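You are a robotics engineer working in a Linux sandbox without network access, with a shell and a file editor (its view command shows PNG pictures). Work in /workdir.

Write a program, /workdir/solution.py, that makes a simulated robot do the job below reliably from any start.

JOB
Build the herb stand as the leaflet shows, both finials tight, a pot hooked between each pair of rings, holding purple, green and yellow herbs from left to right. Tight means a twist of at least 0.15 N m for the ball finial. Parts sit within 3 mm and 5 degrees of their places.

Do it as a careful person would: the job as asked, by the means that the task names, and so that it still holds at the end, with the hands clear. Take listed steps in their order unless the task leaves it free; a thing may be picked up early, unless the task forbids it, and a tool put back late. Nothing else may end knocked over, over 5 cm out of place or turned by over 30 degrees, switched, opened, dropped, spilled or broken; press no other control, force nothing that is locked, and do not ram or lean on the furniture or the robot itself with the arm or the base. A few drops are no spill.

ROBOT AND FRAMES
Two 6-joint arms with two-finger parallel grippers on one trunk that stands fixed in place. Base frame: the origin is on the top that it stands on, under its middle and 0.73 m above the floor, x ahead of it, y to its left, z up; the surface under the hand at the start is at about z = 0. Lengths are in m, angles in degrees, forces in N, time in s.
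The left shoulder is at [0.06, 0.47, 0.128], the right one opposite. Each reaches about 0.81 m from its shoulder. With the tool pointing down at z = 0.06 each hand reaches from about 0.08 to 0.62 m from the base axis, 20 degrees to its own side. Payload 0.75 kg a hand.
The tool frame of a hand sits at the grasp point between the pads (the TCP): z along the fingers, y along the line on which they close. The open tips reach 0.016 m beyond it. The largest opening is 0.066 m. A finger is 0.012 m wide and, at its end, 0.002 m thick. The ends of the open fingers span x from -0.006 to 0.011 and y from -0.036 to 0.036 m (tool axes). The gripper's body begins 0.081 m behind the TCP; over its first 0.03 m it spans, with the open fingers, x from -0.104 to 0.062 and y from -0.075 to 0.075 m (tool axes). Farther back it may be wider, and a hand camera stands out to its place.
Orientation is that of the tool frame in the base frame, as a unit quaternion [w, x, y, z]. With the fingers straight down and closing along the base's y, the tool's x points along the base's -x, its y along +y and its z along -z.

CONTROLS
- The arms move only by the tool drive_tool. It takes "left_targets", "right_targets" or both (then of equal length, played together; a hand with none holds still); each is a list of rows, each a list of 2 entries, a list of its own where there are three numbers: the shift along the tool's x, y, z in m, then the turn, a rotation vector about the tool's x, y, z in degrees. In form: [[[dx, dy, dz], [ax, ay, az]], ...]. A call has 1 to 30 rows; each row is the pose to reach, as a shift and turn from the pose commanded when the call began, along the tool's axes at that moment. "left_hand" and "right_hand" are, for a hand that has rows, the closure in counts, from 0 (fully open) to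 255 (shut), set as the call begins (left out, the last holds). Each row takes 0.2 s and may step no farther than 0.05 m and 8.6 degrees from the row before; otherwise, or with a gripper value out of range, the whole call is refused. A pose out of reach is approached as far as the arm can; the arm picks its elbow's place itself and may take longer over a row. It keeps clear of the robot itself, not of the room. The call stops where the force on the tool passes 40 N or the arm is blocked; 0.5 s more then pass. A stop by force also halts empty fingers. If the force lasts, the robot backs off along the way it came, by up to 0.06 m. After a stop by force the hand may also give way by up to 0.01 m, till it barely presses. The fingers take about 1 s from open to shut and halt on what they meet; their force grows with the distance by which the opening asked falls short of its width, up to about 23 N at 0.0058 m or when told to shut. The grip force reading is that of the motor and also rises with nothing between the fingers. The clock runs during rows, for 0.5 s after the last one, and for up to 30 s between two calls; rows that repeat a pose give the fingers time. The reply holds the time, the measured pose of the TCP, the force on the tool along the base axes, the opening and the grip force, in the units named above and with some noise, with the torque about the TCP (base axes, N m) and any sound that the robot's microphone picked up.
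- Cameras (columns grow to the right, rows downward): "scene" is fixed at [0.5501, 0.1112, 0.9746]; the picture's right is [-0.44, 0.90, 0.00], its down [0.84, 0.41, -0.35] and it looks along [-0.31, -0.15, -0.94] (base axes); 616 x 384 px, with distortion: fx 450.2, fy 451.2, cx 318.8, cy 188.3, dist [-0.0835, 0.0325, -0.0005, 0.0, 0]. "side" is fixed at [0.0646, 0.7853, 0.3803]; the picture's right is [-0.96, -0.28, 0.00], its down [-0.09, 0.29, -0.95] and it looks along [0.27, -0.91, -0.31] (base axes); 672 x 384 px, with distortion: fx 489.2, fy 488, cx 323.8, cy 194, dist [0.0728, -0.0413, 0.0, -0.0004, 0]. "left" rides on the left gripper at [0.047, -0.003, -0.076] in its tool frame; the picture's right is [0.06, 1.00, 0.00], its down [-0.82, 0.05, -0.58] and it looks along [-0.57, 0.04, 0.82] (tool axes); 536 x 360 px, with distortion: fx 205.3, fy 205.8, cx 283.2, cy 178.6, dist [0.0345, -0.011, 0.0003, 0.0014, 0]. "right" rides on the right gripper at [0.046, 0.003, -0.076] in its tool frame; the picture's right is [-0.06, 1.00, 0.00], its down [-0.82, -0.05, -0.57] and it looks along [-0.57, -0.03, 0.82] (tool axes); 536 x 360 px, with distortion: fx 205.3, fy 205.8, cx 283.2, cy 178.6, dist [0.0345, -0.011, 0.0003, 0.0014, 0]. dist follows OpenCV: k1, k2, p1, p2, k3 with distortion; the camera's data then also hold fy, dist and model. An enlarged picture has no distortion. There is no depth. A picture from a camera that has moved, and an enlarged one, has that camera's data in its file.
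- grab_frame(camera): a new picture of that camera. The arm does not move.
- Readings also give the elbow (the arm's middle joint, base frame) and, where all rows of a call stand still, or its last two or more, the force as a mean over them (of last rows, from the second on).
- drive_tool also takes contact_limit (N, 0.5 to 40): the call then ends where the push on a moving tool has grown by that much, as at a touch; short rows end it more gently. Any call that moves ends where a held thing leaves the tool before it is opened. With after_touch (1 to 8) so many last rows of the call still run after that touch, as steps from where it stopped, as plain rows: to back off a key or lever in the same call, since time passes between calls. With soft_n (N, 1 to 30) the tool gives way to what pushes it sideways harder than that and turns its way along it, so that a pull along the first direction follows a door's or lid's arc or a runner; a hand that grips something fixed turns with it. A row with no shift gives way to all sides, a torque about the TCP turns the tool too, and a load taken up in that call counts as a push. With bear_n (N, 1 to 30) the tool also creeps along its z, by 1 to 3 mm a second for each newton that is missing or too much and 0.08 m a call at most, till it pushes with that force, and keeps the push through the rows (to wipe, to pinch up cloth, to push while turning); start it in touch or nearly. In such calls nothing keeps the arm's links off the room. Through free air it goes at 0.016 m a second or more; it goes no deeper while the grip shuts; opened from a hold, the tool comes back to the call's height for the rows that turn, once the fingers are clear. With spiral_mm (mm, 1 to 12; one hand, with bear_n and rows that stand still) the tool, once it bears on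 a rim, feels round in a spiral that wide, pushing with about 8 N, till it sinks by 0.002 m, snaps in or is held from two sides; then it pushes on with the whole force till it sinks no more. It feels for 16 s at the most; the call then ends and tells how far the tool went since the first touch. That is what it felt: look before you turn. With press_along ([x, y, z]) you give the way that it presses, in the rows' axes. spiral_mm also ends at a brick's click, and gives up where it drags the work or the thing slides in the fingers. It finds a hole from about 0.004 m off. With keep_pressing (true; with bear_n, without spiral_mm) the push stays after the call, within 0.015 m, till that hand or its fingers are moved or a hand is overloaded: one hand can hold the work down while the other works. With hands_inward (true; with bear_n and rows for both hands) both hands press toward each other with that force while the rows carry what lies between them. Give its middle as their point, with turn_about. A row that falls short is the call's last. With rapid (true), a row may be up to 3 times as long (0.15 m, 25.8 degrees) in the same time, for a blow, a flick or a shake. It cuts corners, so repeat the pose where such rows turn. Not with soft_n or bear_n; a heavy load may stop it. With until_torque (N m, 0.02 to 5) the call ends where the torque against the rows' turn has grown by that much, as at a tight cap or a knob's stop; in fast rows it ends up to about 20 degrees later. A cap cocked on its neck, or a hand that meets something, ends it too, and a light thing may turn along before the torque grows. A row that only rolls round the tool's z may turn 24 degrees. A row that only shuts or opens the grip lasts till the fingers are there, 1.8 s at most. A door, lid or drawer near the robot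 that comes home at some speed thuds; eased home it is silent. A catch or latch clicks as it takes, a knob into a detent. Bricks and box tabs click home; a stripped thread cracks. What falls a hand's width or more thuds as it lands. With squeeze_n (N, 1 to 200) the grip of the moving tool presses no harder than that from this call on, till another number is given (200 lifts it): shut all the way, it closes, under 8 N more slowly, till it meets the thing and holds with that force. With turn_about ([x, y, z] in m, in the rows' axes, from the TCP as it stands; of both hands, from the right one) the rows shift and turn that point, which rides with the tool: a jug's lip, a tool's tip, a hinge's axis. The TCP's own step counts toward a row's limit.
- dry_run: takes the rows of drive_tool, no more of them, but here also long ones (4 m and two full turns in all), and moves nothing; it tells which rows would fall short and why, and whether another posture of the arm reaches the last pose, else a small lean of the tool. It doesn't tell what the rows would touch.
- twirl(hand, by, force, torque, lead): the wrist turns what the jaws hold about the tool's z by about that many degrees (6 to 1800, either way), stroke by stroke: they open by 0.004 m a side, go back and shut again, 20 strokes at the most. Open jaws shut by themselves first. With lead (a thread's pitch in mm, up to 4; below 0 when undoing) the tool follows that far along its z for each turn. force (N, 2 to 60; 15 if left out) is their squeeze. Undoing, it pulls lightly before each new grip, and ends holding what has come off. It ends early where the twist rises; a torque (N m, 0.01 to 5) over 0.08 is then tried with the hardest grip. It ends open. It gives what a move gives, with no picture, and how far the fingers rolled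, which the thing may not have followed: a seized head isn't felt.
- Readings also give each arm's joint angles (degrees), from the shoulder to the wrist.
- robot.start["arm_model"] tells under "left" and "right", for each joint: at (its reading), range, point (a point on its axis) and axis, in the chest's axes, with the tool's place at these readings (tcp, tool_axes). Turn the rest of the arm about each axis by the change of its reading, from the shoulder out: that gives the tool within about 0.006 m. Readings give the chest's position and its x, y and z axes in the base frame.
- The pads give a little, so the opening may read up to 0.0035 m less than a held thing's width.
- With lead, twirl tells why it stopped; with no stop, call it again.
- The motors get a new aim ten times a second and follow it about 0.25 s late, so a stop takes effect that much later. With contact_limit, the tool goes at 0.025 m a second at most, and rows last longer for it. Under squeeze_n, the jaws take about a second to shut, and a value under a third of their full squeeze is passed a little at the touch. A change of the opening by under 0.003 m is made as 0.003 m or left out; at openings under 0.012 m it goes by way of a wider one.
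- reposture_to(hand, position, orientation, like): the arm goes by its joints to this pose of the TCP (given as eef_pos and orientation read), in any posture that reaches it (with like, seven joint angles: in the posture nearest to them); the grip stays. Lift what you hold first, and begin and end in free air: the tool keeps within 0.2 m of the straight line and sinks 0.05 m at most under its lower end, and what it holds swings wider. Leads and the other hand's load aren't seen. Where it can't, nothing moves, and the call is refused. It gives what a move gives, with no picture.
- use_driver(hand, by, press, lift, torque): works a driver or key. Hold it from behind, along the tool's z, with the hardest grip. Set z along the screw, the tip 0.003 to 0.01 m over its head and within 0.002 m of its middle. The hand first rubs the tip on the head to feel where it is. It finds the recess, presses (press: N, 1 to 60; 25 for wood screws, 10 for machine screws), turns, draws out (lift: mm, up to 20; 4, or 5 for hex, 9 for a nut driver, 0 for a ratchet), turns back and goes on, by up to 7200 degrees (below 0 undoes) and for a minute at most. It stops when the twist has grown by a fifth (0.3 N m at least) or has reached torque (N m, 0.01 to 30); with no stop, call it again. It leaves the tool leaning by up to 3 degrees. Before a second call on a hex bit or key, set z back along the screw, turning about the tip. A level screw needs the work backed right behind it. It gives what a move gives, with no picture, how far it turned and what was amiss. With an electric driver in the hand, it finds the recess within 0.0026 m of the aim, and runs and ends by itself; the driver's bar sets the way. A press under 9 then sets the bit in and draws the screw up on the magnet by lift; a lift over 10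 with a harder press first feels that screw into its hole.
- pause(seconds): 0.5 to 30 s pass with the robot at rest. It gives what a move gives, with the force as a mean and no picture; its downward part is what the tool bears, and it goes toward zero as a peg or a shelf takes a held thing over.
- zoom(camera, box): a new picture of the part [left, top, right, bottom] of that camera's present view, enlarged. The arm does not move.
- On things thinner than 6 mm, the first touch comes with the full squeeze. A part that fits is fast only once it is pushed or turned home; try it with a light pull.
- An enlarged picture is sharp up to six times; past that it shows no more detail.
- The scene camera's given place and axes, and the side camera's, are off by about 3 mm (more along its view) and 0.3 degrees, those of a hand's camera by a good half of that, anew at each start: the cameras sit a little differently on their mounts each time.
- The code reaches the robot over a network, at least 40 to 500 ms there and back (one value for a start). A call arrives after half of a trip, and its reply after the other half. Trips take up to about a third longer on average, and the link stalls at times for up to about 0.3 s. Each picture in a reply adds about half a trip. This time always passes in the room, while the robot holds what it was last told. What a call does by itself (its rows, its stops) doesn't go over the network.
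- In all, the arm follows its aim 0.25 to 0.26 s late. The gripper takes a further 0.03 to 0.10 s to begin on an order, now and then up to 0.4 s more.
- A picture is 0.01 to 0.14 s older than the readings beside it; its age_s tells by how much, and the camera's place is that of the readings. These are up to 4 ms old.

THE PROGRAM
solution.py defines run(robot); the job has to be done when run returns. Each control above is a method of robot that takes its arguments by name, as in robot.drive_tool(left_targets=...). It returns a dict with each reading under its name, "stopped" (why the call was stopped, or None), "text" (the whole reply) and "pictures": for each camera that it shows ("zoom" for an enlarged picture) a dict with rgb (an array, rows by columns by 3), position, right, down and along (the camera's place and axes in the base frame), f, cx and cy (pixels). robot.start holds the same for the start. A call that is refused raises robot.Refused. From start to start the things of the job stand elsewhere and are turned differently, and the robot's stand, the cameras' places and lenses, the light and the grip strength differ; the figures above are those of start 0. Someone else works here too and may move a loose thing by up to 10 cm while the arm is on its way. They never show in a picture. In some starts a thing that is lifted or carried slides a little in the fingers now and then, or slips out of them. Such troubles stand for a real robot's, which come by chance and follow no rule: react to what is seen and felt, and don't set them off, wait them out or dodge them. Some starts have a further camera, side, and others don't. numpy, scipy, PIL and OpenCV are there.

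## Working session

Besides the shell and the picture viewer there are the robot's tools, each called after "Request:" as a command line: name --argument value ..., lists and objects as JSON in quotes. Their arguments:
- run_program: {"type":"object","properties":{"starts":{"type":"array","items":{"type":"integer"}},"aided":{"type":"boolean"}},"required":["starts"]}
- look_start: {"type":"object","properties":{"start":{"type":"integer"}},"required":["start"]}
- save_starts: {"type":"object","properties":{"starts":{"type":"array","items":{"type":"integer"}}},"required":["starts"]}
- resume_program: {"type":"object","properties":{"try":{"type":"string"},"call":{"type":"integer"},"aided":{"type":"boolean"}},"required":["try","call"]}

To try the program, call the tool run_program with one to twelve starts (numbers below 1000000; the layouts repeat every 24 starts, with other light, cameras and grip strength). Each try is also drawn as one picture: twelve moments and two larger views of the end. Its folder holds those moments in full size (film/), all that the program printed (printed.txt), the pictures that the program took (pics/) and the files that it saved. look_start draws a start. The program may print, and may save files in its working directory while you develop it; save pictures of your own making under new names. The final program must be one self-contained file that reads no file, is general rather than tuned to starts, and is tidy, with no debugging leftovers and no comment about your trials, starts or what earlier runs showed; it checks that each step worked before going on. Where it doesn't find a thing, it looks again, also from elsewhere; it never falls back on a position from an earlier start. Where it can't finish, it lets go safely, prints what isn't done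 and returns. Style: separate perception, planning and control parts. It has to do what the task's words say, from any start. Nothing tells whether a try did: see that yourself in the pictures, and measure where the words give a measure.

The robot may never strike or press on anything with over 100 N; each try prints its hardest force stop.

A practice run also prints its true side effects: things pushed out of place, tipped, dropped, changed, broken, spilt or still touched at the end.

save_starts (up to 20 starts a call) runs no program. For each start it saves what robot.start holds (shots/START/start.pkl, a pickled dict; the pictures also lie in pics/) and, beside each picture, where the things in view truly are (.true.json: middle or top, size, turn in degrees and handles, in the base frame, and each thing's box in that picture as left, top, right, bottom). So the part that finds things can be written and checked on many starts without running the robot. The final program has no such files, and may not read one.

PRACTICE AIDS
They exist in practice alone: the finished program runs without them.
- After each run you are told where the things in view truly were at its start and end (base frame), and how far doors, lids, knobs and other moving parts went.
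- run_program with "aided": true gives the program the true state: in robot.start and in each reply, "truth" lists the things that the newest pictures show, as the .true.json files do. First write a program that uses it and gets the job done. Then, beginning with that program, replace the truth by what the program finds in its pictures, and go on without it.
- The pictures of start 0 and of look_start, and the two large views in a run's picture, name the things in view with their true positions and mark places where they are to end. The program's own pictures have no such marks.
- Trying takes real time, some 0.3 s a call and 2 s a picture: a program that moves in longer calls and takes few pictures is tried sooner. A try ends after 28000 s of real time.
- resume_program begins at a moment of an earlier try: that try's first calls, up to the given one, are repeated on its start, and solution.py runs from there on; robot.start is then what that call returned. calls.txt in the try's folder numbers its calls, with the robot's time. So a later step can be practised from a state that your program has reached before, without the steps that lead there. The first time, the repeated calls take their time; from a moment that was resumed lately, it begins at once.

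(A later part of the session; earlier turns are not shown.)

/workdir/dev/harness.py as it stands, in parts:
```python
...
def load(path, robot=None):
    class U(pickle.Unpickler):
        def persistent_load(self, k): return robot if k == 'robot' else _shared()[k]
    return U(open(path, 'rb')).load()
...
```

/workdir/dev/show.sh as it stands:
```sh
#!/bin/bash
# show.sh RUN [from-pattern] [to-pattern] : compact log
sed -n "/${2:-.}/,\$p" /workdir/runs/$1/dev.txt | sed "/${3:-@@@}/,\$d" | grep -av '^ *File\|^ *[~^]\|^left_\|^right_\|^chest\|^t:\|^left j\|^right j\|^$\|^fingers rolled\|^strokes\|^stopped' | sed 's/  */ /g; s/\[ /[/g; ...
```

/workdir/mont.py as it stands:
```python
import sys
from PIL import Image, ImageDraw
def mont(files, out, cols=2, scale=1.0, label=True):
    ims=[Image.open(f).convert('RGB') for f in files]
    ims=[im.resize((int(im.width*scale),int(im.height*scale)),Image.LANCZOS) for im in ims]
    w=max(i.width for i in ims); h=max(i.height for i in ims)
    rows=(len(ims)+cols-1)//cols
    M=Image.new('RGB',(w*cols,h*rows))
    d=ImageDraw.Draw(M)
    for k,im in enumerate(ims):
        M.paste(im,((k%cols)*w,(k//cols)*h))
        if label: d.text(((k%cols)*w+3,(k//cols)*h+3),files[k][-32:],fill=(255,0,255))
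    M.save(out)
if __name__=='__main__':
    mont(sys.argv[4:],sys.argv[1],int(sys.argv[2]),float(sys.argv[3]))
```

```bash
cd /workdir; W=220 dev/show.sh 024_start7 "step 3" | grep -av "settle\|^ sink" | head -150
```

```text
=== step 3 name plate at call 163 t 205.2
 [165] foot [-0.1 0. 0. ] r[0. -0. 0.1] scene says [0. -0.2 0. ] r[0. -0. -0.] 1.00
ROUTE name plate at [427. 13. 26.] tilt 0: ('left', 2, 'direct')
 [179] l d1.4/0.22 m 0.94 | name plate 1.00/119 d0.9/0.2 E(0.1 -0.7 -0.6 t0/0)
 [182] l d0.5/0.19 m 0.96 | name plate 1.00/73 d0.2/0.2 E(0.1 -0.9 -0.6 t0/0)
 gripped 5.0 23.9
 [186] l d0.4/0.12 m 0.89 | name plate 1.00/76 d0.9/0.7 E(-0.3 -1.3 -1.7 t1/1)
 watcher True [-193. -49. 101.]
 [192] l d1.6/0.28 r d2.1/0.31 m 0.81 | name plate 0.98/335 d1.6/0.7 E(0.1 0.7 0.2 t1/0)
 [201] l d0.4/0.10 r d0.4/0.18 m 0.81 | name plate 0.98/198 d0.4/0.2 E(0.4 0.8 0.5 t0/0)
 [207] l d0.6/0.14 r d0.6/0.14 m 0.82 | name plate 0.96/204 d0.3/0.3 E(-0.4 0.4 0.5 t0/1)
 gate True [-6.66 -6.36]
 [214] l d0.2/0.12 r d0.7/0.10 m 0.84 | name plate 0.99/171 d0.7/1.0 E(0.3 1.2 -0.3 t1/0)
 SEATED True [0.43 -0.62 -0.34 -0.41 0.46 -0.85]
=== step 4 sqrail at call 215 t 263.0
 [217] foot [-0.3 0.6 0. ] r[0. -0. -0.1] scene says [0.1 -0.1 0. ] r[0. -0. -0.] 1.00
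ROUTE sqrail at [215. 12. 25.] tilt 1: ('left', 3, 'direct')
 [230] l d2.2/0.35 m 0.88 | sqrail 0.93/187 d2.4/0.2 E(-0.1 -3.3 -1.1 t1/0)
 [233] l d1.0/0.09 m 0.87 | sqrail 0.96/163 d0.3/0.3 E(-0.1 -3.6 -1.2 t0/0)
 gripped 11.5 24.4
 [241] l d0.3/0.15 m 0.89 | sqrail 0.99/139 d1.2/0.3 E(-0.6 -4.1 -1.5 t1/1)
 [242] drive_tool: heard: thud | stopped in row 7 (left hand): the held thing left the tool; the commanded pose is now the measured one
sqrail: the sqrail has left the left hand
 [244] foot [0. 1. 0.] r[0. -0. 0.] scene says [0.1 0. 0. ] r[0. -0. -0.] 1.00
 [255] recognise sqrail 0.40 [199. 14. 25.] tilt 1 head -177
 [256] recognise sqrail 0.29 [195. 91. 24.] tilt 0 head -177
 [257] recognise sqrail 0.25 [202. -40. 24.] tilt 0 head 3
 [258] recognise sqrail 0.32 [201. -9. 24.] tilt 0 head 3
 [259] recognise sqrail 0.24 [204. -71. 24.] tilt 0 head -177
 [260] recognise sqrail 0.38 [251. 25. 36.] tilt 0 head 0
 [262] recognise sqrail 0.46 [202. -19. 25.] tilt 1 head -178
 [263] recognise sqrail 0.63 [201. 1. 25.] tilt 1 head 2
ROUTE sqrail at [201. 1. 25.] tilt 1: ('left', 2, 'direct')
 [266] l d1.7/0.40 m 0.96 | sqrail 0.68/179 d1.3/0.8 E(2.2 -12.7 0.4 t1/90)
 [269] missed sqrail: 0.43/145
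 [269] l d0.6/0.07 m 0.94 | sqrail UNSEEN E(2.2 -12.7 0.4 t1/90)
 gripped 15.4 23.6
 [276] l d0.4/0.14 m 1.00 | sqrail 0.83/105 d11.4/0.7 E(-0.8 -12.9 11.2 t2/90)
 watcher True [-125. -31. 114.]
 [284] missed sqrail: 0.32/828
 [284] l d1.0/0.24 r d0.5/0.09 m 0.94 | sqrail UNSEEN E(-1.1 -12.6 17.2 t1/90) | post 0.92/106 d0.9/0.5 | post 0.84/94 d0.1/0.1
 [290] missed sqrail: 0.33/842
 [290] l d0.3/0.05 r d0.3/0.03 m 0.93 | sqrail UNSEEN E(-0.4 -12.6 17.2 t1/90) | post 0.93/105 d0.1/0.1 | post 0.88/96 d0.1/0.1
sqrail: the sqrail is not to be seen in the left hand
 [294] l d1.5/0.16 m 0.84 | sqrail 0.76/111 d3.7/0.6 E(-1.0 -13.0 13.2 t0/90)
 [304] drive_tool: stops so far: 1, the hardest at 44 N | stopped in row 1 (left hand): the force on the tool passed its limit at 44 N (the readings are from after the stop); the commanded pose is now the measured one
sqrail: the left arm was stopped: stopped in row 1 (left hand): the force on the tool passed its limit at 44 N (the readings are from after the stop); the commanded pose is now the measured one
 [306] foot [-0.4 0.4 0. ] r[0. -0. -0.] scene says [0.1 0. 0. ] r[0. -0. -0.] 1.00
 [316] presence sqrail 0.3112391930835735
 [318] recognise sqrail 0.41 [219. 25. 25.] tilt 1 head 180
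 [319] recognise sqrail 0.32 [220. 97. 24.] tilt 0 head 180
 [320] recognise sqrail 0.22 [219. -51. 24.] tilt 0 head 180
 [321] recognise sqrail 0.25 [215. 131. 16.] tilt 0 head 0
 [322] recognise sqrail 0.39 [252. -3. 36.] tilt 0 head -180
 [323] recognise sqrail 0.32 [252. -47. 36.] tilt 0 head 0
 [325] recognise sqrail 0.32 [217. -25. 24.] tilt 0 head -0
 [326] recognise sqrail 0.53 [218. 41. 25.] tilt 0 head -0
 [327] recognise sqrail 0.24 [210. -165. 16.] tilt 0 head -1
 [328] recognise sqrail 0.35 [224. 76. 24.] tilt 0 head 180
 [329] recognise sqrail 0.26 [367. -9. 36.] tilt 1 head 180
 [330] recognise sqrail 0.20 [197. -242. 16.] tilt 0 head 173
 [332] recognise sqrail 0.41 [219. 25. 25.] tilt 1 head -0
 [333] recognise sqrail 0.31 [220. 97. 24.] tilt 0 head 180
 [334] recognise sqrail 0.22 [219. -51. 24.] tilt 0 head 180
 [335] recognise sqrail 0.21 [223. 162. 16.] tilt 0 head -0
 [336] recognise sqrail 0.26 [215. 131. 16.] tilt 0 head 0
 [337] recognise sqrail 0.37 [252. 8. 36.] tilt 0 head -180
 [339] l d0.8/0.24 m 0.96
 [341] recognise sqrail 0.53 [220. 47. 24.] tilt 0 head 180
 [342] recognise sqrail 0.53 [220. 28. 24.] tilt 0 head 180
 [343] recognise sqrail 0.65 [220. 84. 24.] tilt 0 head 180
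ROUTE sqrail at [220. 84. 24.] tilt 0: ('left', 5, 'direct')
 [346] missed sqrail: 0.29/360
 [346] l d1.3/0.39 m 0.89 | sqrail UNSEEN E(2.2 59.4 0.3 t0/90)
sqrail: the sqrail is not where it was
 [348] foot [-0.3 1.1 0. ] r[0. -0. -0.] scene says [0.1 0.1 0. ] r[0. -0. -0.] 1.00
 [359] recognise sqrail 0.41 [219. 25. 25.] tilt 1 head -0
 [360] recognise sqrail 0.32 [220. 97. 24.] tilt 0 head 180
 [361] recognise sqrail 0.22 [219. -50. 24.] tilt 0 head -0
 [362] recognise sqrail 0.29 [219. 2. 24.] tilt 0 head 180
 [363] recognise sqrail 0.26 [215. 131. 16.] tilt 0 head 0
 [364] recognise sqrail 0.36 [252. 7. 36.] tilt 0 head -180
 [366] recognise sqrail 0.33 [218. -24. 24.] tilt 0 head -0
 [367] recognise sqrail 0.55 [218. 42. 25.] tilt 0 head 180
 [368] recognise sqrail 0.26 [210. -165. 16.] tilt 1 head -0
 [369] recognise sqrail 0.42 [218. 61. 25.] tilt 1 head -1
 [370] recognise sqrail 0.28 [367. -9. 36.] tilt 1 head 180
 [371] recognise sqrail 0.20 [197. -242. 16.] tilt 0 head 173
 [373] recognise sqrail 0.40 [219. 25. 25.] tilt 1 head 180
 [374] recognise sqrail 0.31 [220. 97. 24.] tilt 0 head 180
 [375] recognise sqrail 0.22 [219. -50. 24.] tilt 0 head 180
 [376] recognise sqrail 0.23 [223. 170. 16.] tilt 0 head 179
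 [377] recognise sqrail 0.25 [215. 131. 16.] tilt 0 head 0
 [378] recognise sqrail 0.35 [252. 8. 36.] tilt 0 head -180
 [380] l d0.5/0.27 m 0.96
 [382] recognise sqrail 0.55 [220. 50. 24.] tilt 0 head -0
 [383] recognise sqrail 0.65 [221. 82. 24.] tilt 0 head 180
ROUTE sqrail at [221. 82. 24.] tilt 0: ('left', 4, 'direct')
 [386] missed sqrail: 0.31/336
 [386] l d0.9/0.34 m 0.92 | sqrail UNSEEN E(2.4 57.2 0.3 t0/90)
sqrail: the sqrail is not where it was
 [388] foot [0.4 0.2 0. ] r[0. -0. 0.] scene says [0.1 0.1 0. ] r[0. -0. -0.] 1.00
 [399] recognise sqrail 0.41 [219. 25. 25.] tilt 1 head -0
 [400] recognise sqrail 0.31 [220. 87. 24.] tilt 0 head -0
 [401] recognise sqrail 0.22 [219. -48. 24.] tilt 0 head -0
 [402] recognise sqrail 0.30 [219. 2. 24.] tilt 0 head 180
 [403] recognise sqrail 0.26 [215. 131. 16.] tilt 0 head 0
 [404] recognise sqrail 0.35 [252. -12. 36.] tilt 0 head -180
 [406] recognise sqrail 0.32 [218. -26. 25.] tilt 0 head -0
 [407] recognise sqrail 0.51 [218. 41. 25.] tilt 0 head -0
 [408] recognise sqrail 0.25 [210. -163. 15.] tilt 0 head -0
 [409] recognise sqrail 0.43 [225. 75. 24.] tilt 0 head 180
 [410] recognise sqrail 0.19 [197. -242. 16.] tilt 0 head 173
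 [411] recognise sqrail 0.20 [367. -55. 36.] tilt 0 head 0
 [413] recognise sqrail 0.41 [219. 25. 25.] tilt 1 head 180
 [414] recognise sqrail 0.32 [220. 97. 24.] tilt 0 head 180
 [415] recognise sqrail 0.22 [219. -51. 24.] tilt 0 head 180
 [416] recognise sqrail 0.22 [223. 169. 16.] tilt 0 head 180
 [417] recognise sqrail 0.25 [215. 131. 16.] tilt 0 head 0
 [418] recognise sqrail 0.39 [252. -4. 36.] tilt 0 head -180
 [420] l d0.5/0.20 m 0.96
 [422] recognise sqrail 0.54 [220. 50. 24.] tilt 0 head -0
 [423] recognise sqrail 0.63 [220. 82. 24.] tilt 0 head -0
ROUTE sqrail at [220. 82. 24.] tilt 0: ('right', 2, 'direct')
 [426] r d1.6/0.11 m 0.88 | sqrail 0.67/150 d0.4/0.1 E(1.9 56.7 0.3 t0/90)
 [429] missed sqrail: 0.40/133
 [429] r d1.1/0.16 m 0.92 | sqrail UNSEEN E(1.9 56.7 0.3 t0/90)
 gripped 15.4 23.9
 [436] missed sqrail: 0.53/126
 [436] r d0.8/0.26 m 0.91 | sqrail UNSEEN E(1.4 57.1 -0.6 t1/90)
 [437] r d0.3/0.03 m 0.93 | sqrail 0.73/113 d15.2/3.0 E(0.9 64.4 13.1 t3/90)
 watcher True [-125. 32. 116.]
 [445] missed sqrail: 0.27/903
 [445] r d0.9/0.14 l d1.1/0.03 m 0.97 | sqrail UNSEEN E(-2.3 63.7 16.8 t1/93) | post 0.92/181 d0.7/0.4 | post 0.98/95 d0.1/0.1
 [451] missed sqrail: 0.25/937
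 [451] r d0.5/0.04 l d0.4/0.03 m 0.97 | sqrail UNSEEN E(-2.6 63.3 16.9 t1/93) | post 0.91/179 d0.0/0.0 | post 0.99/97 d0.1/0.1
sqrail: the sqrail is not to be seen in the right hand
 [455] missed sqrail: 0.58/118
 [455] r d1.7/0.04 m 0.89 | sqrail UNSEEN E(-2.8 63.9 15.2 t0/92)
 [456] r d0.1/0.06 m 0.90 | sqrail 0.60/117 d1.2/1.7 E(-2.9 64.8 15.7 t2/92)
 [468] missed sqrail: 0.35/159
 [468] r d0.9/0.13 m 0.92 | sqrail UNSEEN E(-2.0 63.0 -0.1 t0/90)
sqrail: the sqrail did not stay where it was put
 [470] foot [0.5 0.6 0. ] r[0. -0. -0.1] scene says [0.4 -0.1 0. ] r[0. -0. 0.1] 1.00
 [481] recognise sqrail 0.37 [220. -50. 24.] tilt 1 head 179
 [482] recognise sqrail 0.27 [221. 11. 24.] tilt 0 head 179
 [483] recognise sqrail 0.27 [221. -104. 16.] tilt 0 head -1
 [484] recognise sqrail 0.19 [223. 87. 24.] tilt 0 head -1
 [485] recognise sqrail 0.39 [252. 25. 36.] tilt 0 head 0
 [486] recognise sqrail 0.40 [252. -4. 36.] tilt 0 head -180
```

```bash
cd /workdir; cat dev/pic.py; ls runs/024_start0/ov | sed -n 1,200p | tr '\n' ' ' | cut -c1-1500
```

```text
"""pic.py RUN out cols scale gamma calls... : montage of raw pictures of these calls"""
import sys,pickle,cv2,numpy as np
log={e[0]:e for e in pickle.load(open(f'/workdir/runs/{sys.argv[1]}/log.pkl','rb'))}
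out,cols,sc,g=sys.argv[2],int(sys.argv[3]),float(sys.argv[4]),float(sys.argv[5]); ims=[]
for n in map(int,sys.argv[6:]):
    p=list(log[n][3]['pictures'].values())[0]; im=cv2.imdecode(p['rgb'],1)[...,::-1]
    im=cv2.resize((255*(im/255)**g).astype(np.uint8),None,fx=sc,fy=sc,interpolation=cv2.INTER_CUBIC); cv2.putText(im,str(n),(5,20),0,.7,(255,0,255),2); ims.append(im)
H,W=max(i.shape[0] for i in ims),max(i.shape[1] for i in ims); rows=-(-len(ims)//cols); M=np.zeros((H*rows,W*cols,3),np.uint8)
for k,im in enumerate(ims): M[k//cols*H:k//cols*H+im.shape[0],k%cols*W:k%cols*W+im.shape[1]]=im
cv2.imwrite(out,M)
009_rec0.jpg 010_rec0.jpg 011_rec0.jpg 012_rec0.jpg 013_rec0.jpg 014_rec0.jpg 015_rec0.jpg 016_rec0.jpg 017_rec0.jpg 018_rec0.jpg 020_look0.jpg 022_look0.jpg 025_look0.jpg 027_look0.jpg 045_look0.jpg 045_look1.jpg 048_look0.jpg 056_look0.jpg 062_look0.jpg 062_look1.jpg 062_look2.jpg 062_look3.jpg 071_look0.jpg 071_look1.jpg 071_look2.jpg 071_look3.jpg 077_look0.jpg 077_look1.jpg 077_look2.jpg 077_look3.jpg 084_look0.jpg 084_look1.jpg 084_look2.jpg 084_look3.jpg 092_look0.jpg 092_look1.jpg 092_look2.jpg 092_look3.jpg 110_look0.jpg 110_look1.jpg 113_look0.jpg 117_look0.jpg 124_look0.jpg 124_look1.jpg 124_look2.jpg 124_look3.jpg 136_look0.jpg 136_look1.jpg 136_look2.jpg 136_look3.jpg 141_look0.jpg 141_look1.jpg 141_look2.jpg 141_look3.jpg 147_look0.jpg 147_look1.jpg 147_look2.jpg 147_look3.jpg 156_look0.jpg 156_look1.jpg 156_look2.jpg 156_look3.jpg 173_look0.jpg 173_look1.jpg 176_look0.jpg 181_look0.jpg 187_look0.jpg 187_look1.jpg 187_look2.jpg 187_look3.jpg 198_look0.jpg 198_look1.jpg 198_look2.jpg 198_look3.jpg 205_look0.jpg 205_look1.jpg 205_look2.jpg 205_look3.jpg 210_look0.jpg 210_look1.jpg 210_look2.jpg 210_look3.jpg 218_look0.jpg 218_look1.jpg 218_look2.jpg 218_look3.jpg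 234_look0.jpg 234_look1.jpg 234_look2.jpg 234_look3.jpg 244_look0.jpg 244_look1.jpg 244_look2.jpg 244_look3.jpg 254_look0.jpg 254_look1.jpg 254_look2.jpg 254_look3.jpg 259_look0.jpg 259_look1.jpg 259_look2.jpg 259_look3.jpg 270_look0.jpg 270_look1.jpg 270_look2.jpg 270_look3.jpg 275_look0.jpg 275_look1.jp
```

```bash
cd /workdir; cat dev/t20.py; python3 dev/t20.py 024_start7 233 244 left; rm -f v/m.png; python3 dev/pic.py 024_start7 v/m.png 2 1.3 0.7 241 244 269 276; python3 - <<'E'
import pickle
log={e[0]:e for e in pickle.load(open('/workdir/runs/024_start7/log.pkl','rb'))}
print(log[242][2]); print(log[242][3]['text'])
for n in (241,244,266):
    print(n,[t for t in log[n][3]['truth'] if 'square rail' in t['name']])
E
```

```text
import pickle,sys,numpy as np
log=pickle.load(open(f'/workdir/runs/{sys.argv[1]}/log.pkl','rb'))
a,b=int(sys.argv[2]),int(sys.argv[3]); h=sys.argv[4]
for n,name,kw,r in log:
    if a<=n<=b and name in('twirl','drive_tool','pause'):
        print(n,name,{k:(v if 'targets' not in k else v[-1]) for k,v in kw.items()})
        print('   t',r['t'],r[h+'_eef_pos'],r[h+'_orientation'],'F',r[h+'_ft_force'],'T',r[h+'_torque'],'gap',r[h+'_finger_gap'],'q',r[h+'_joint angles'])
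        print('   ',[ (t['name'][:12],np.round(np.array(t['centre'])*1000,1).tolist(),t.get('tilt'),t.get('yaw')) for t in (r.get('truth') or []) if 'finial' in t['name'] or 'foot' in t['name'] or 'post' in t['name']])
        if name=='twirl': print('   ',r['text'].replace('\n',' | ')[-300:])
234 drive_tool {'left_targets': [[-0.00029700489619667765, -0.0015064833976454195, 0.004113853290931439], [0.03505745113632289, -0.6617688179178386, 0.203858185799197]]}
   t 282.1 [0.209, 0.0086, 0.0391] [0.064, 0.693, 0.713, -0.087] F [0.1, -0.7, 2.0] T [0.13, 0.02, -0.02] gap 0.0341 q [69.7, 25.2, 0.0, 92.7, 7.4, 51.5, -22.7]
    [('square post', [335.0, -128.0, 106.0], 0, 1.0), ('square post', [335.0, 162.0, 106.0], 0, 180.0), ('ball finial', [310.0, 242.0, 27.0], 0, -90.0), ('ball finial', [310.0, -208.0, 27.0], 0, -90.0), ('herb stand f', [310.0, 17.0, 32.0], 0, -90.0)]
235 drive_tool {'left_targets': [[-4.3223748519786304e-05, 0.0005742504326790854, -1.673798526065362e-05], [-0.03637582551585027, -0.0077304944106335125, -0.17128347176868194]]}
   t 283.7 [0.2089, 0.0088, 0.0388] [0.063, 0.693, 0.713, -0.086] F [-0.4, 0.3, 2.6] T [0.08, 0.01, -0.02] gap 0.0341 q [69.7, 25.2, 0.0, 92.7, 7.4, 51.6, -22.8]
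    [('square post', [335.0, -128.0, 106.0], 0, 1.0), ('square post', [335.0, 162.0, 106.0], 0, 180.0), ('ball finial', [310.0, 242.0, 27.0], 0, -90.0), ('ball finial', [310.0, -208.0, 27.0], 0, -90.0), ('herb stand f', [310.0, 17.0, 32.0], 0, -90.0)]
236 drive_tool {'left_targets': [[-0.00017821073927377917, 0.0006148833720974467, 1.0095605067997337e-05], [-0.03587868428788778, -0.007624843269266774, -0.16894257436559731]]}
   t 285.3 [0.2085, 0.0096, 0.0387] [0.062, 0.69, 0.716, -0.085] F [0.3, 1.3, 1.4] T [0.12, 0.01, -0.04] gap 0.0341 q [69.7, 25.2, 0.0, 92.7, 7.3, 51.7, -22.3]
    [('square post', [335.0, -128.0, 106.0], 0, 1.0), ('square post', [335.0, 162.0, 106.0], 0, 180.0), ('ball finial', [310.0, 242.0, 27.0], 0, -90.0), ('ball finial', [310.0, -208.0, 27.0], 0, -90.0), ('herb stand f', [310.0, 17.0, 32.0], 0, -90.0)]
237 drive_tool {'left_targets': [[-0.0006268725828565283, 0.0008408127915157659, 9.51820332756037e-05], [0.024536880283298715, 0.005214513023182285, 0.11553722786225565]]}
   t 287.0 [0.2085, 0.0094, 0.0384] [0.061, 0.691, 0.715, -0.085] F [-1.3, 2.5, 1.4] T [0.11, 0.02, -0.05] gap 0.0341 q [69.7, 25.3, 0.0, 92.5, 7.3, 51.9, -22.4]
    [('square post', [335.0, -128.0, 106.0], 0, 1.0), ('square post', [335.0, 162.0, 106.0], 0, 180.0), ('ball finial', [310.0, 242.0, 27.0], 0, -90.0), ('ball finial', [310.0, -208.0, 27.0], 0, -90.0), ('herb stand f', [310.0, 17.0, 32.0], 0, -90.0)]
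238 drive_tool {'left_targets': [[-0.0005355863078232116, 0.0008464270211543945, 7.554199241964488e-05], [0.003963978842931975, 0.0008424143191695507, 0.018665254976672933]]}
   t 288.6 [0.209, 0.0084, 0.0387] [0.061, 0.691, 0.715, -0.086] F [-1.0, 1.5, 1.6] T [0.15, -0.03, -0.01] gap 0.0341 q [69.7, 25.4, 0.0, 92.3, 7.3, 51.9, -22.4]
    [('square post', [335.0, -128.0, 106.0], 0, 1.0), ('square post', [335.0, 162.0, 106.0], 0, 180.0), ('ball finial', [310.0, 242.0, 27.0], 0, -90.0), ('ball finial', [310.0, -208.0, 27.0], 0, -90.0), ('herb stand f', [310.0, 17.0, 32.0], 0, -90.0)]
239 drive_tool {'left_targets': [[-2.8622937353617317e-16, 8.326672684688674e-17, -3.0531133177191805e-16], [-2.680971203437987e-14, -7.398016840462304e-14, 6.301584442335339e-16]], 'left_hand': 255, 'squeeze_n': 200}
   t 290.7 [0.2096, 0.0074, 0.0386] [0.064, 0.691, 0.714, -0.087] F [0.3, -1.8, 5.7] T [0.24, 0.01, -0.02] gap 0.0115 q [69.7, 25.4, 0.0, 92.3, 7.4, 51.6, -22.5]
    [('square post', [335.0, -128.0, 106.0], 0, 1.0), ('square post', [335.0, 162.0, 106.0], 0, 180.0), ('ball finial', [310.0, 242.0, 27.0], 0, -90.0), ('ball finial', [310.0, -208.0, 27.0], 0, -90.0), ('herb stand f', [310.0, 17.0, 32.0], 0, -90.0)]
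240 drive_tool {'left_targets': [[-0.009854988660433328, -0.0013893013245665498, -0.04010493019392532], [-0.39708537705700875, -1.2426430516185631, 0.030838394387169833]]}
   t 292.3 [0.2079, 0.011, 0.0616] [0.057, 0.693, 0.714, -0.084] F [0.3, -1.3, -5.0] T [-0.12, -0.02, 0.03] gap 0.0115 q [69.7, 23.3, 0.0, 90.8, 7.2, 56.0, -22.1]
    [('square post', [335.0, -128.0, 106.0], 0, 1.0), ('square post', [335.0, 162.0, 106.0], 0, 180.0), ('ball finial', [310.0, 242.0, 27.0], 0, -90.0), ('ball finial', [310.0, -208.0, 27.0], 0, -90.0), ('herb stand f', [310.0, 17.0, 32.0], 0, -90.0)]
242 drive_tool {'left_targets': [[-0.0316121353916371, 0.11390490163215256, -0.15884853942357147], [-0.355357346217623, -1.4616924115915066, 2.4924601210627673]]}
   t 295.5 [0.2068, 0.0124, 0.2289] [0.059, 0.702, 0.704, -0.089] F [1.4, -5.5, 1.9] T [0.1, 0.0, 0.01] gap 0.0 q [69.6, 17.2, 0.0, 67.6, 6.4, 84.9, -20.4]
    [('square post', [335.0, -128.0, 106.0], 0, 1.0), ('square post', [335.0, 162.0, 106.0], 0, 180.0), ('ball finial', [310.0, 242.0, 27.0], 0, -90.0), ('ball finial', [310.0, -208.0, 27.0], 0, -90.0), ('herb stand f', [310.0, 17.0, 32.0], 0, -90.0)]
243 drive_tool {'left_targets': [[0.41068409803045935, 0.12276724455114887, -0.17452895802353408], [-10.292842486277609, 2.9119267898927923, -88.68943613600051]], 'left_hand': 0}
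   t 300.0 [0.337, 0.4509, 0.3076] [0.017, 0.009, 0.999, -0.04] F [3.7, -1.5, 2.3] T [-0.04, -0.14, -0.01] gap 0.0658 q [0.6, -15.0, 0.0, 90.9, 4.7, 102.2, 0.7]
    [('square post', [335.0, -128.0, 106.0], 0, 1.0), ('square post', [335.0, 162.0, 106.0], 0, 180.0), ('ball finial', [310.0, 242.0, 27.0], 0, -90.0), ('ball finial', [310.0, -208.0, 27.0], 0, -90.0)]
{'left_targets': [[[-0.005034349095045354, -0.0015436024372358081, -0.025578851009879472], [0.07984534979488583, 0.024827848079517302, 0.28029060316881205]], [[-0.009974926441622418, -0.003298711335158605, -0.050884502921833524], [0.2054874181594874, 0.0021836787645350495, 0.5162049867162306]], [[-0.014825199667101309, -0.005025766079621269, -0.07620425627242272], [0.31647748267914494, -0.014064870718197986, 0.7676883820640473]], [[-0.019667144849724483, -0.006692387218482726, -0.10150485085873998], [0.412241015086826, -0.02372018922908327, 1.0354665829824559]], [[-0.024496837785879307, -0.008291611572038421, -0.12679267719817053], [0.49048938584104185, -0.025951416925095054, 1.3198677175163722]], [[-0.029225312717404202, -0.009840696400677668, -0.1520882517073696], [0.5477272765868151, -0.01948870549531134, 1.6214737327069315]], [[-0.03199097974223008, -0.009814456506995056, -0.15904493500304012], [0.8779851571459649, 0.8940427558698044, 1.7038895977796304]], [[-0.033931734057809256, -0.01003167776253966, -0.16623310619030718], [0.9967727546498998, 1.219936637193155, 1.7964000662065147]], [[-0.03787093687297072, 0.014504330325867676, -0.16622619725593415], [1.113452834311917, 0.7918561612059208, 2.2416701341327747]], [[-0.03979761563336198, 0.03953940902536393, -0.16603274542705318], [0.9370551237137009, 0.465678925977658, 2.308841139437624]], [[-0.03986434934148651, 0.06464686554973142, -0.16575679241031507], [0.7355506076932231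, 0.13670032992917744, 2.398283523800537]], [[-0.038098682679318194, 0.08968446288842846, -0.16541459945498274], [0.5083817158999595, -0.1924276968636982, 2.5092404509051787]], [[-0.0361733833272591, 0.1046276072505048, -0.1651829809170777], [0.3595098644823595, -0.38902860602362216, 2.5858849385064593]], [[-0.03453503455569836, 0.11453465501479093, -0.165019206921106], [0.2550402088682125, -0.5193273688948513, 2.64105879496741]], [[-0.032908809184940546, 0.11358734331965681, -0.16472298060046983], [-0.34138321262668414, -1.456315729241136, 2.5885128428993274]], [[-0.0316121353916371, 0.11390490163215256, -0.15884853942357147], [-0.355357346217623, -1.4616924115915066, 2.4924601210627673]]]}
t: 295.5
left_eef_pos: [0.2068, 0.0124, 0.2289]
left_orientation: [0.059, 0.702, 0.704, -0.089]
left_ft_force: [1.4, -5.5, 1.9]
left_torque: [0.1, 0.0, 0.01]
left_finger_gap: 0.0
left_finger_force: 19.2
left_joint angles: [69.6, 17.2, 0.0, 67.6, 6.4, 84.9, -20.4]
left_elbow: [0.111, 0.3338, 0.397]
right_eef_pos: [0.3357, -0.4529, 0.2992]
right_orientation: [-0.02, 0.01, 1.0, -0.009]
right_ft_force: [1.5, 0.4, 1.6]
right_torque: [-0.03, 0.17, -0.06]
right_finger_gap: 0.066
right_finger_force: 0.1
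right_joint angles: [4.1, -12.7, 0.0, 90.2, -0.8, 105.0, 5.0]
right_elbow: [0.052, -0.471, 0.4339]
left joints allow a turn about the tool's z of: [150.0, -190.0]
chest position: [-0.0001, 0.0001, 0.128]
chest axes: [[1.0, 0.0, 0.0], [0.0, 1.0, 0.0], [0.0, 0.0, 1.0]]
heard: thud
stopped in row 7 (left hand): the held thing left the tool; the commanded pose is now the measured one
241 [{'name': 'square rail', 'centre': [0.213, 0.02, 0.049], 'size': [0.314, 0.024, 0.016], 'yaw': -90.0, 'tilt': 1, 'foot_top_z': [0.039, 0.059]}]
244 [{'name': 'square rail', 'centre': [0.197, 0.019, 0.024], 'size': [0.314, 0.024, 0.016], 'yaw': -87.0, 'tilt': 90, 'foot_top_z': [0.012, 0.036]}]
266 [{'name': 'square rail', 'centre': [0.197, 0.019, 0.024], 'size': [0.314, 0.024, 0.016], 'yaw': -87.0, 'tilt': 90, 'foot_top_z': [0.012, 0.036]}]
```

View /workdir/v/m.png

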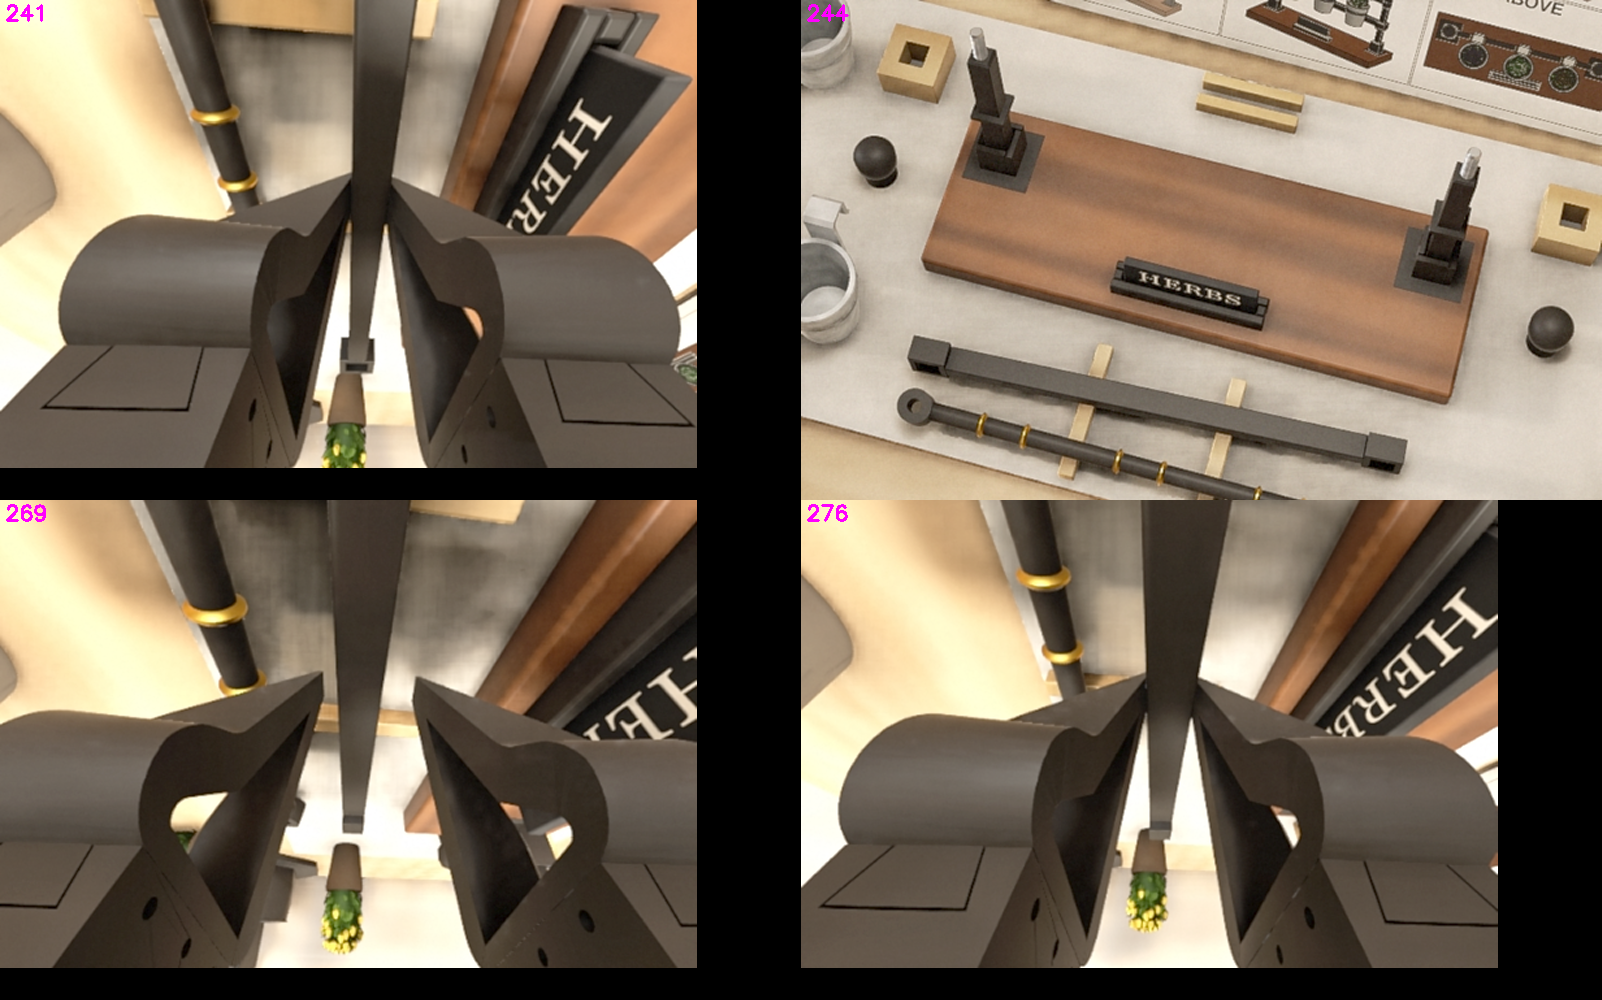

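```bash
cd /workdir; rm -f v/m.png; python3 mont.py v/m.png 2 1.3 runs/024_start0/ov/270_look{0,1,2,3}.jpg runs/024_start0/ov/275_look{2,3}.jpg; python3 - <<'E'
import pickle
log={e[0]:e for e in pickle.load(open('/workdir/runs/024_start0/log.pkl','rb'))}
for n in (198,205,244,254,270,275,303,310,346,365):
    print(n,[(t['centre'],t['yaw'],t['tilt']) for t in log[n][3]['truth'] if 'plate' in t['name'] or 'foot' in t['name']])
print([t for t in log[270][3]['truth'] if 'plate' in t['name'] or 'foot' in t['name']])
E
```

```text
198 [([0.27, 0.017, 0.06], -90.0, 1), ([0.31, 0.017, 0.032], -90.0, 0)]
205 [([0.271, 0.017, 0.054], -90.0, 4), ([0.31, 0.017, 0.032], -90.0, 0)]
244 [([0.27, 0.017, 0.064], -90.0, 0), ([0.31, 0.017, 0.032], -90.0, 0)]
254 [([0.271, 0.018, 0.057], -90.0, 1), ([0.31, 0.017, 0.032], -90.0, 0)]
270 [([0.269, 0.017, 0.064], -90.0, 1), ([0.31, 0.017, 0.032], -90.0, 0)]
275 [([0.27, 0.017, 0.055], -90.0, 3), ([0.31, 0.017, 0.032], -90.0, 0)]
303 [([0.269, 0.018, 0.062], -90.0, 0), ([0.31, 0.017, 0.032], -90.0, 0)]
310 [([0.27, 0.017, 0.053], -90.0, 5), ([0.31, 0.017, 0.032], -90.0, 0)]
346 [([0.27, 0.018, 0.063], -90.0, 0), ([0.31, 0.018, 0.032], -90.0, 0)]
365 [([0.271, 0.018, 0.056], -90.0, 2), ([0.31, 0.018, 0.032], -90.0, 0)]
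[{'name': 'name plate', 'centre': [0.269, 0.017, 0.064], 'size': [0.086, 0.006, 0.036], 'yaw': -90.0, 'tilt': 1, 'foot_top_z': [0.046, 0.082]}, {'name': 'herb stand foot', 'centre': [0.31, 0.017, 0.032], 'size': [0.35, 0.12, 0.048], 'yaw': -90.0, 'tilt': 0, 'foot_top_z': [0.008, 0.056]}]
```

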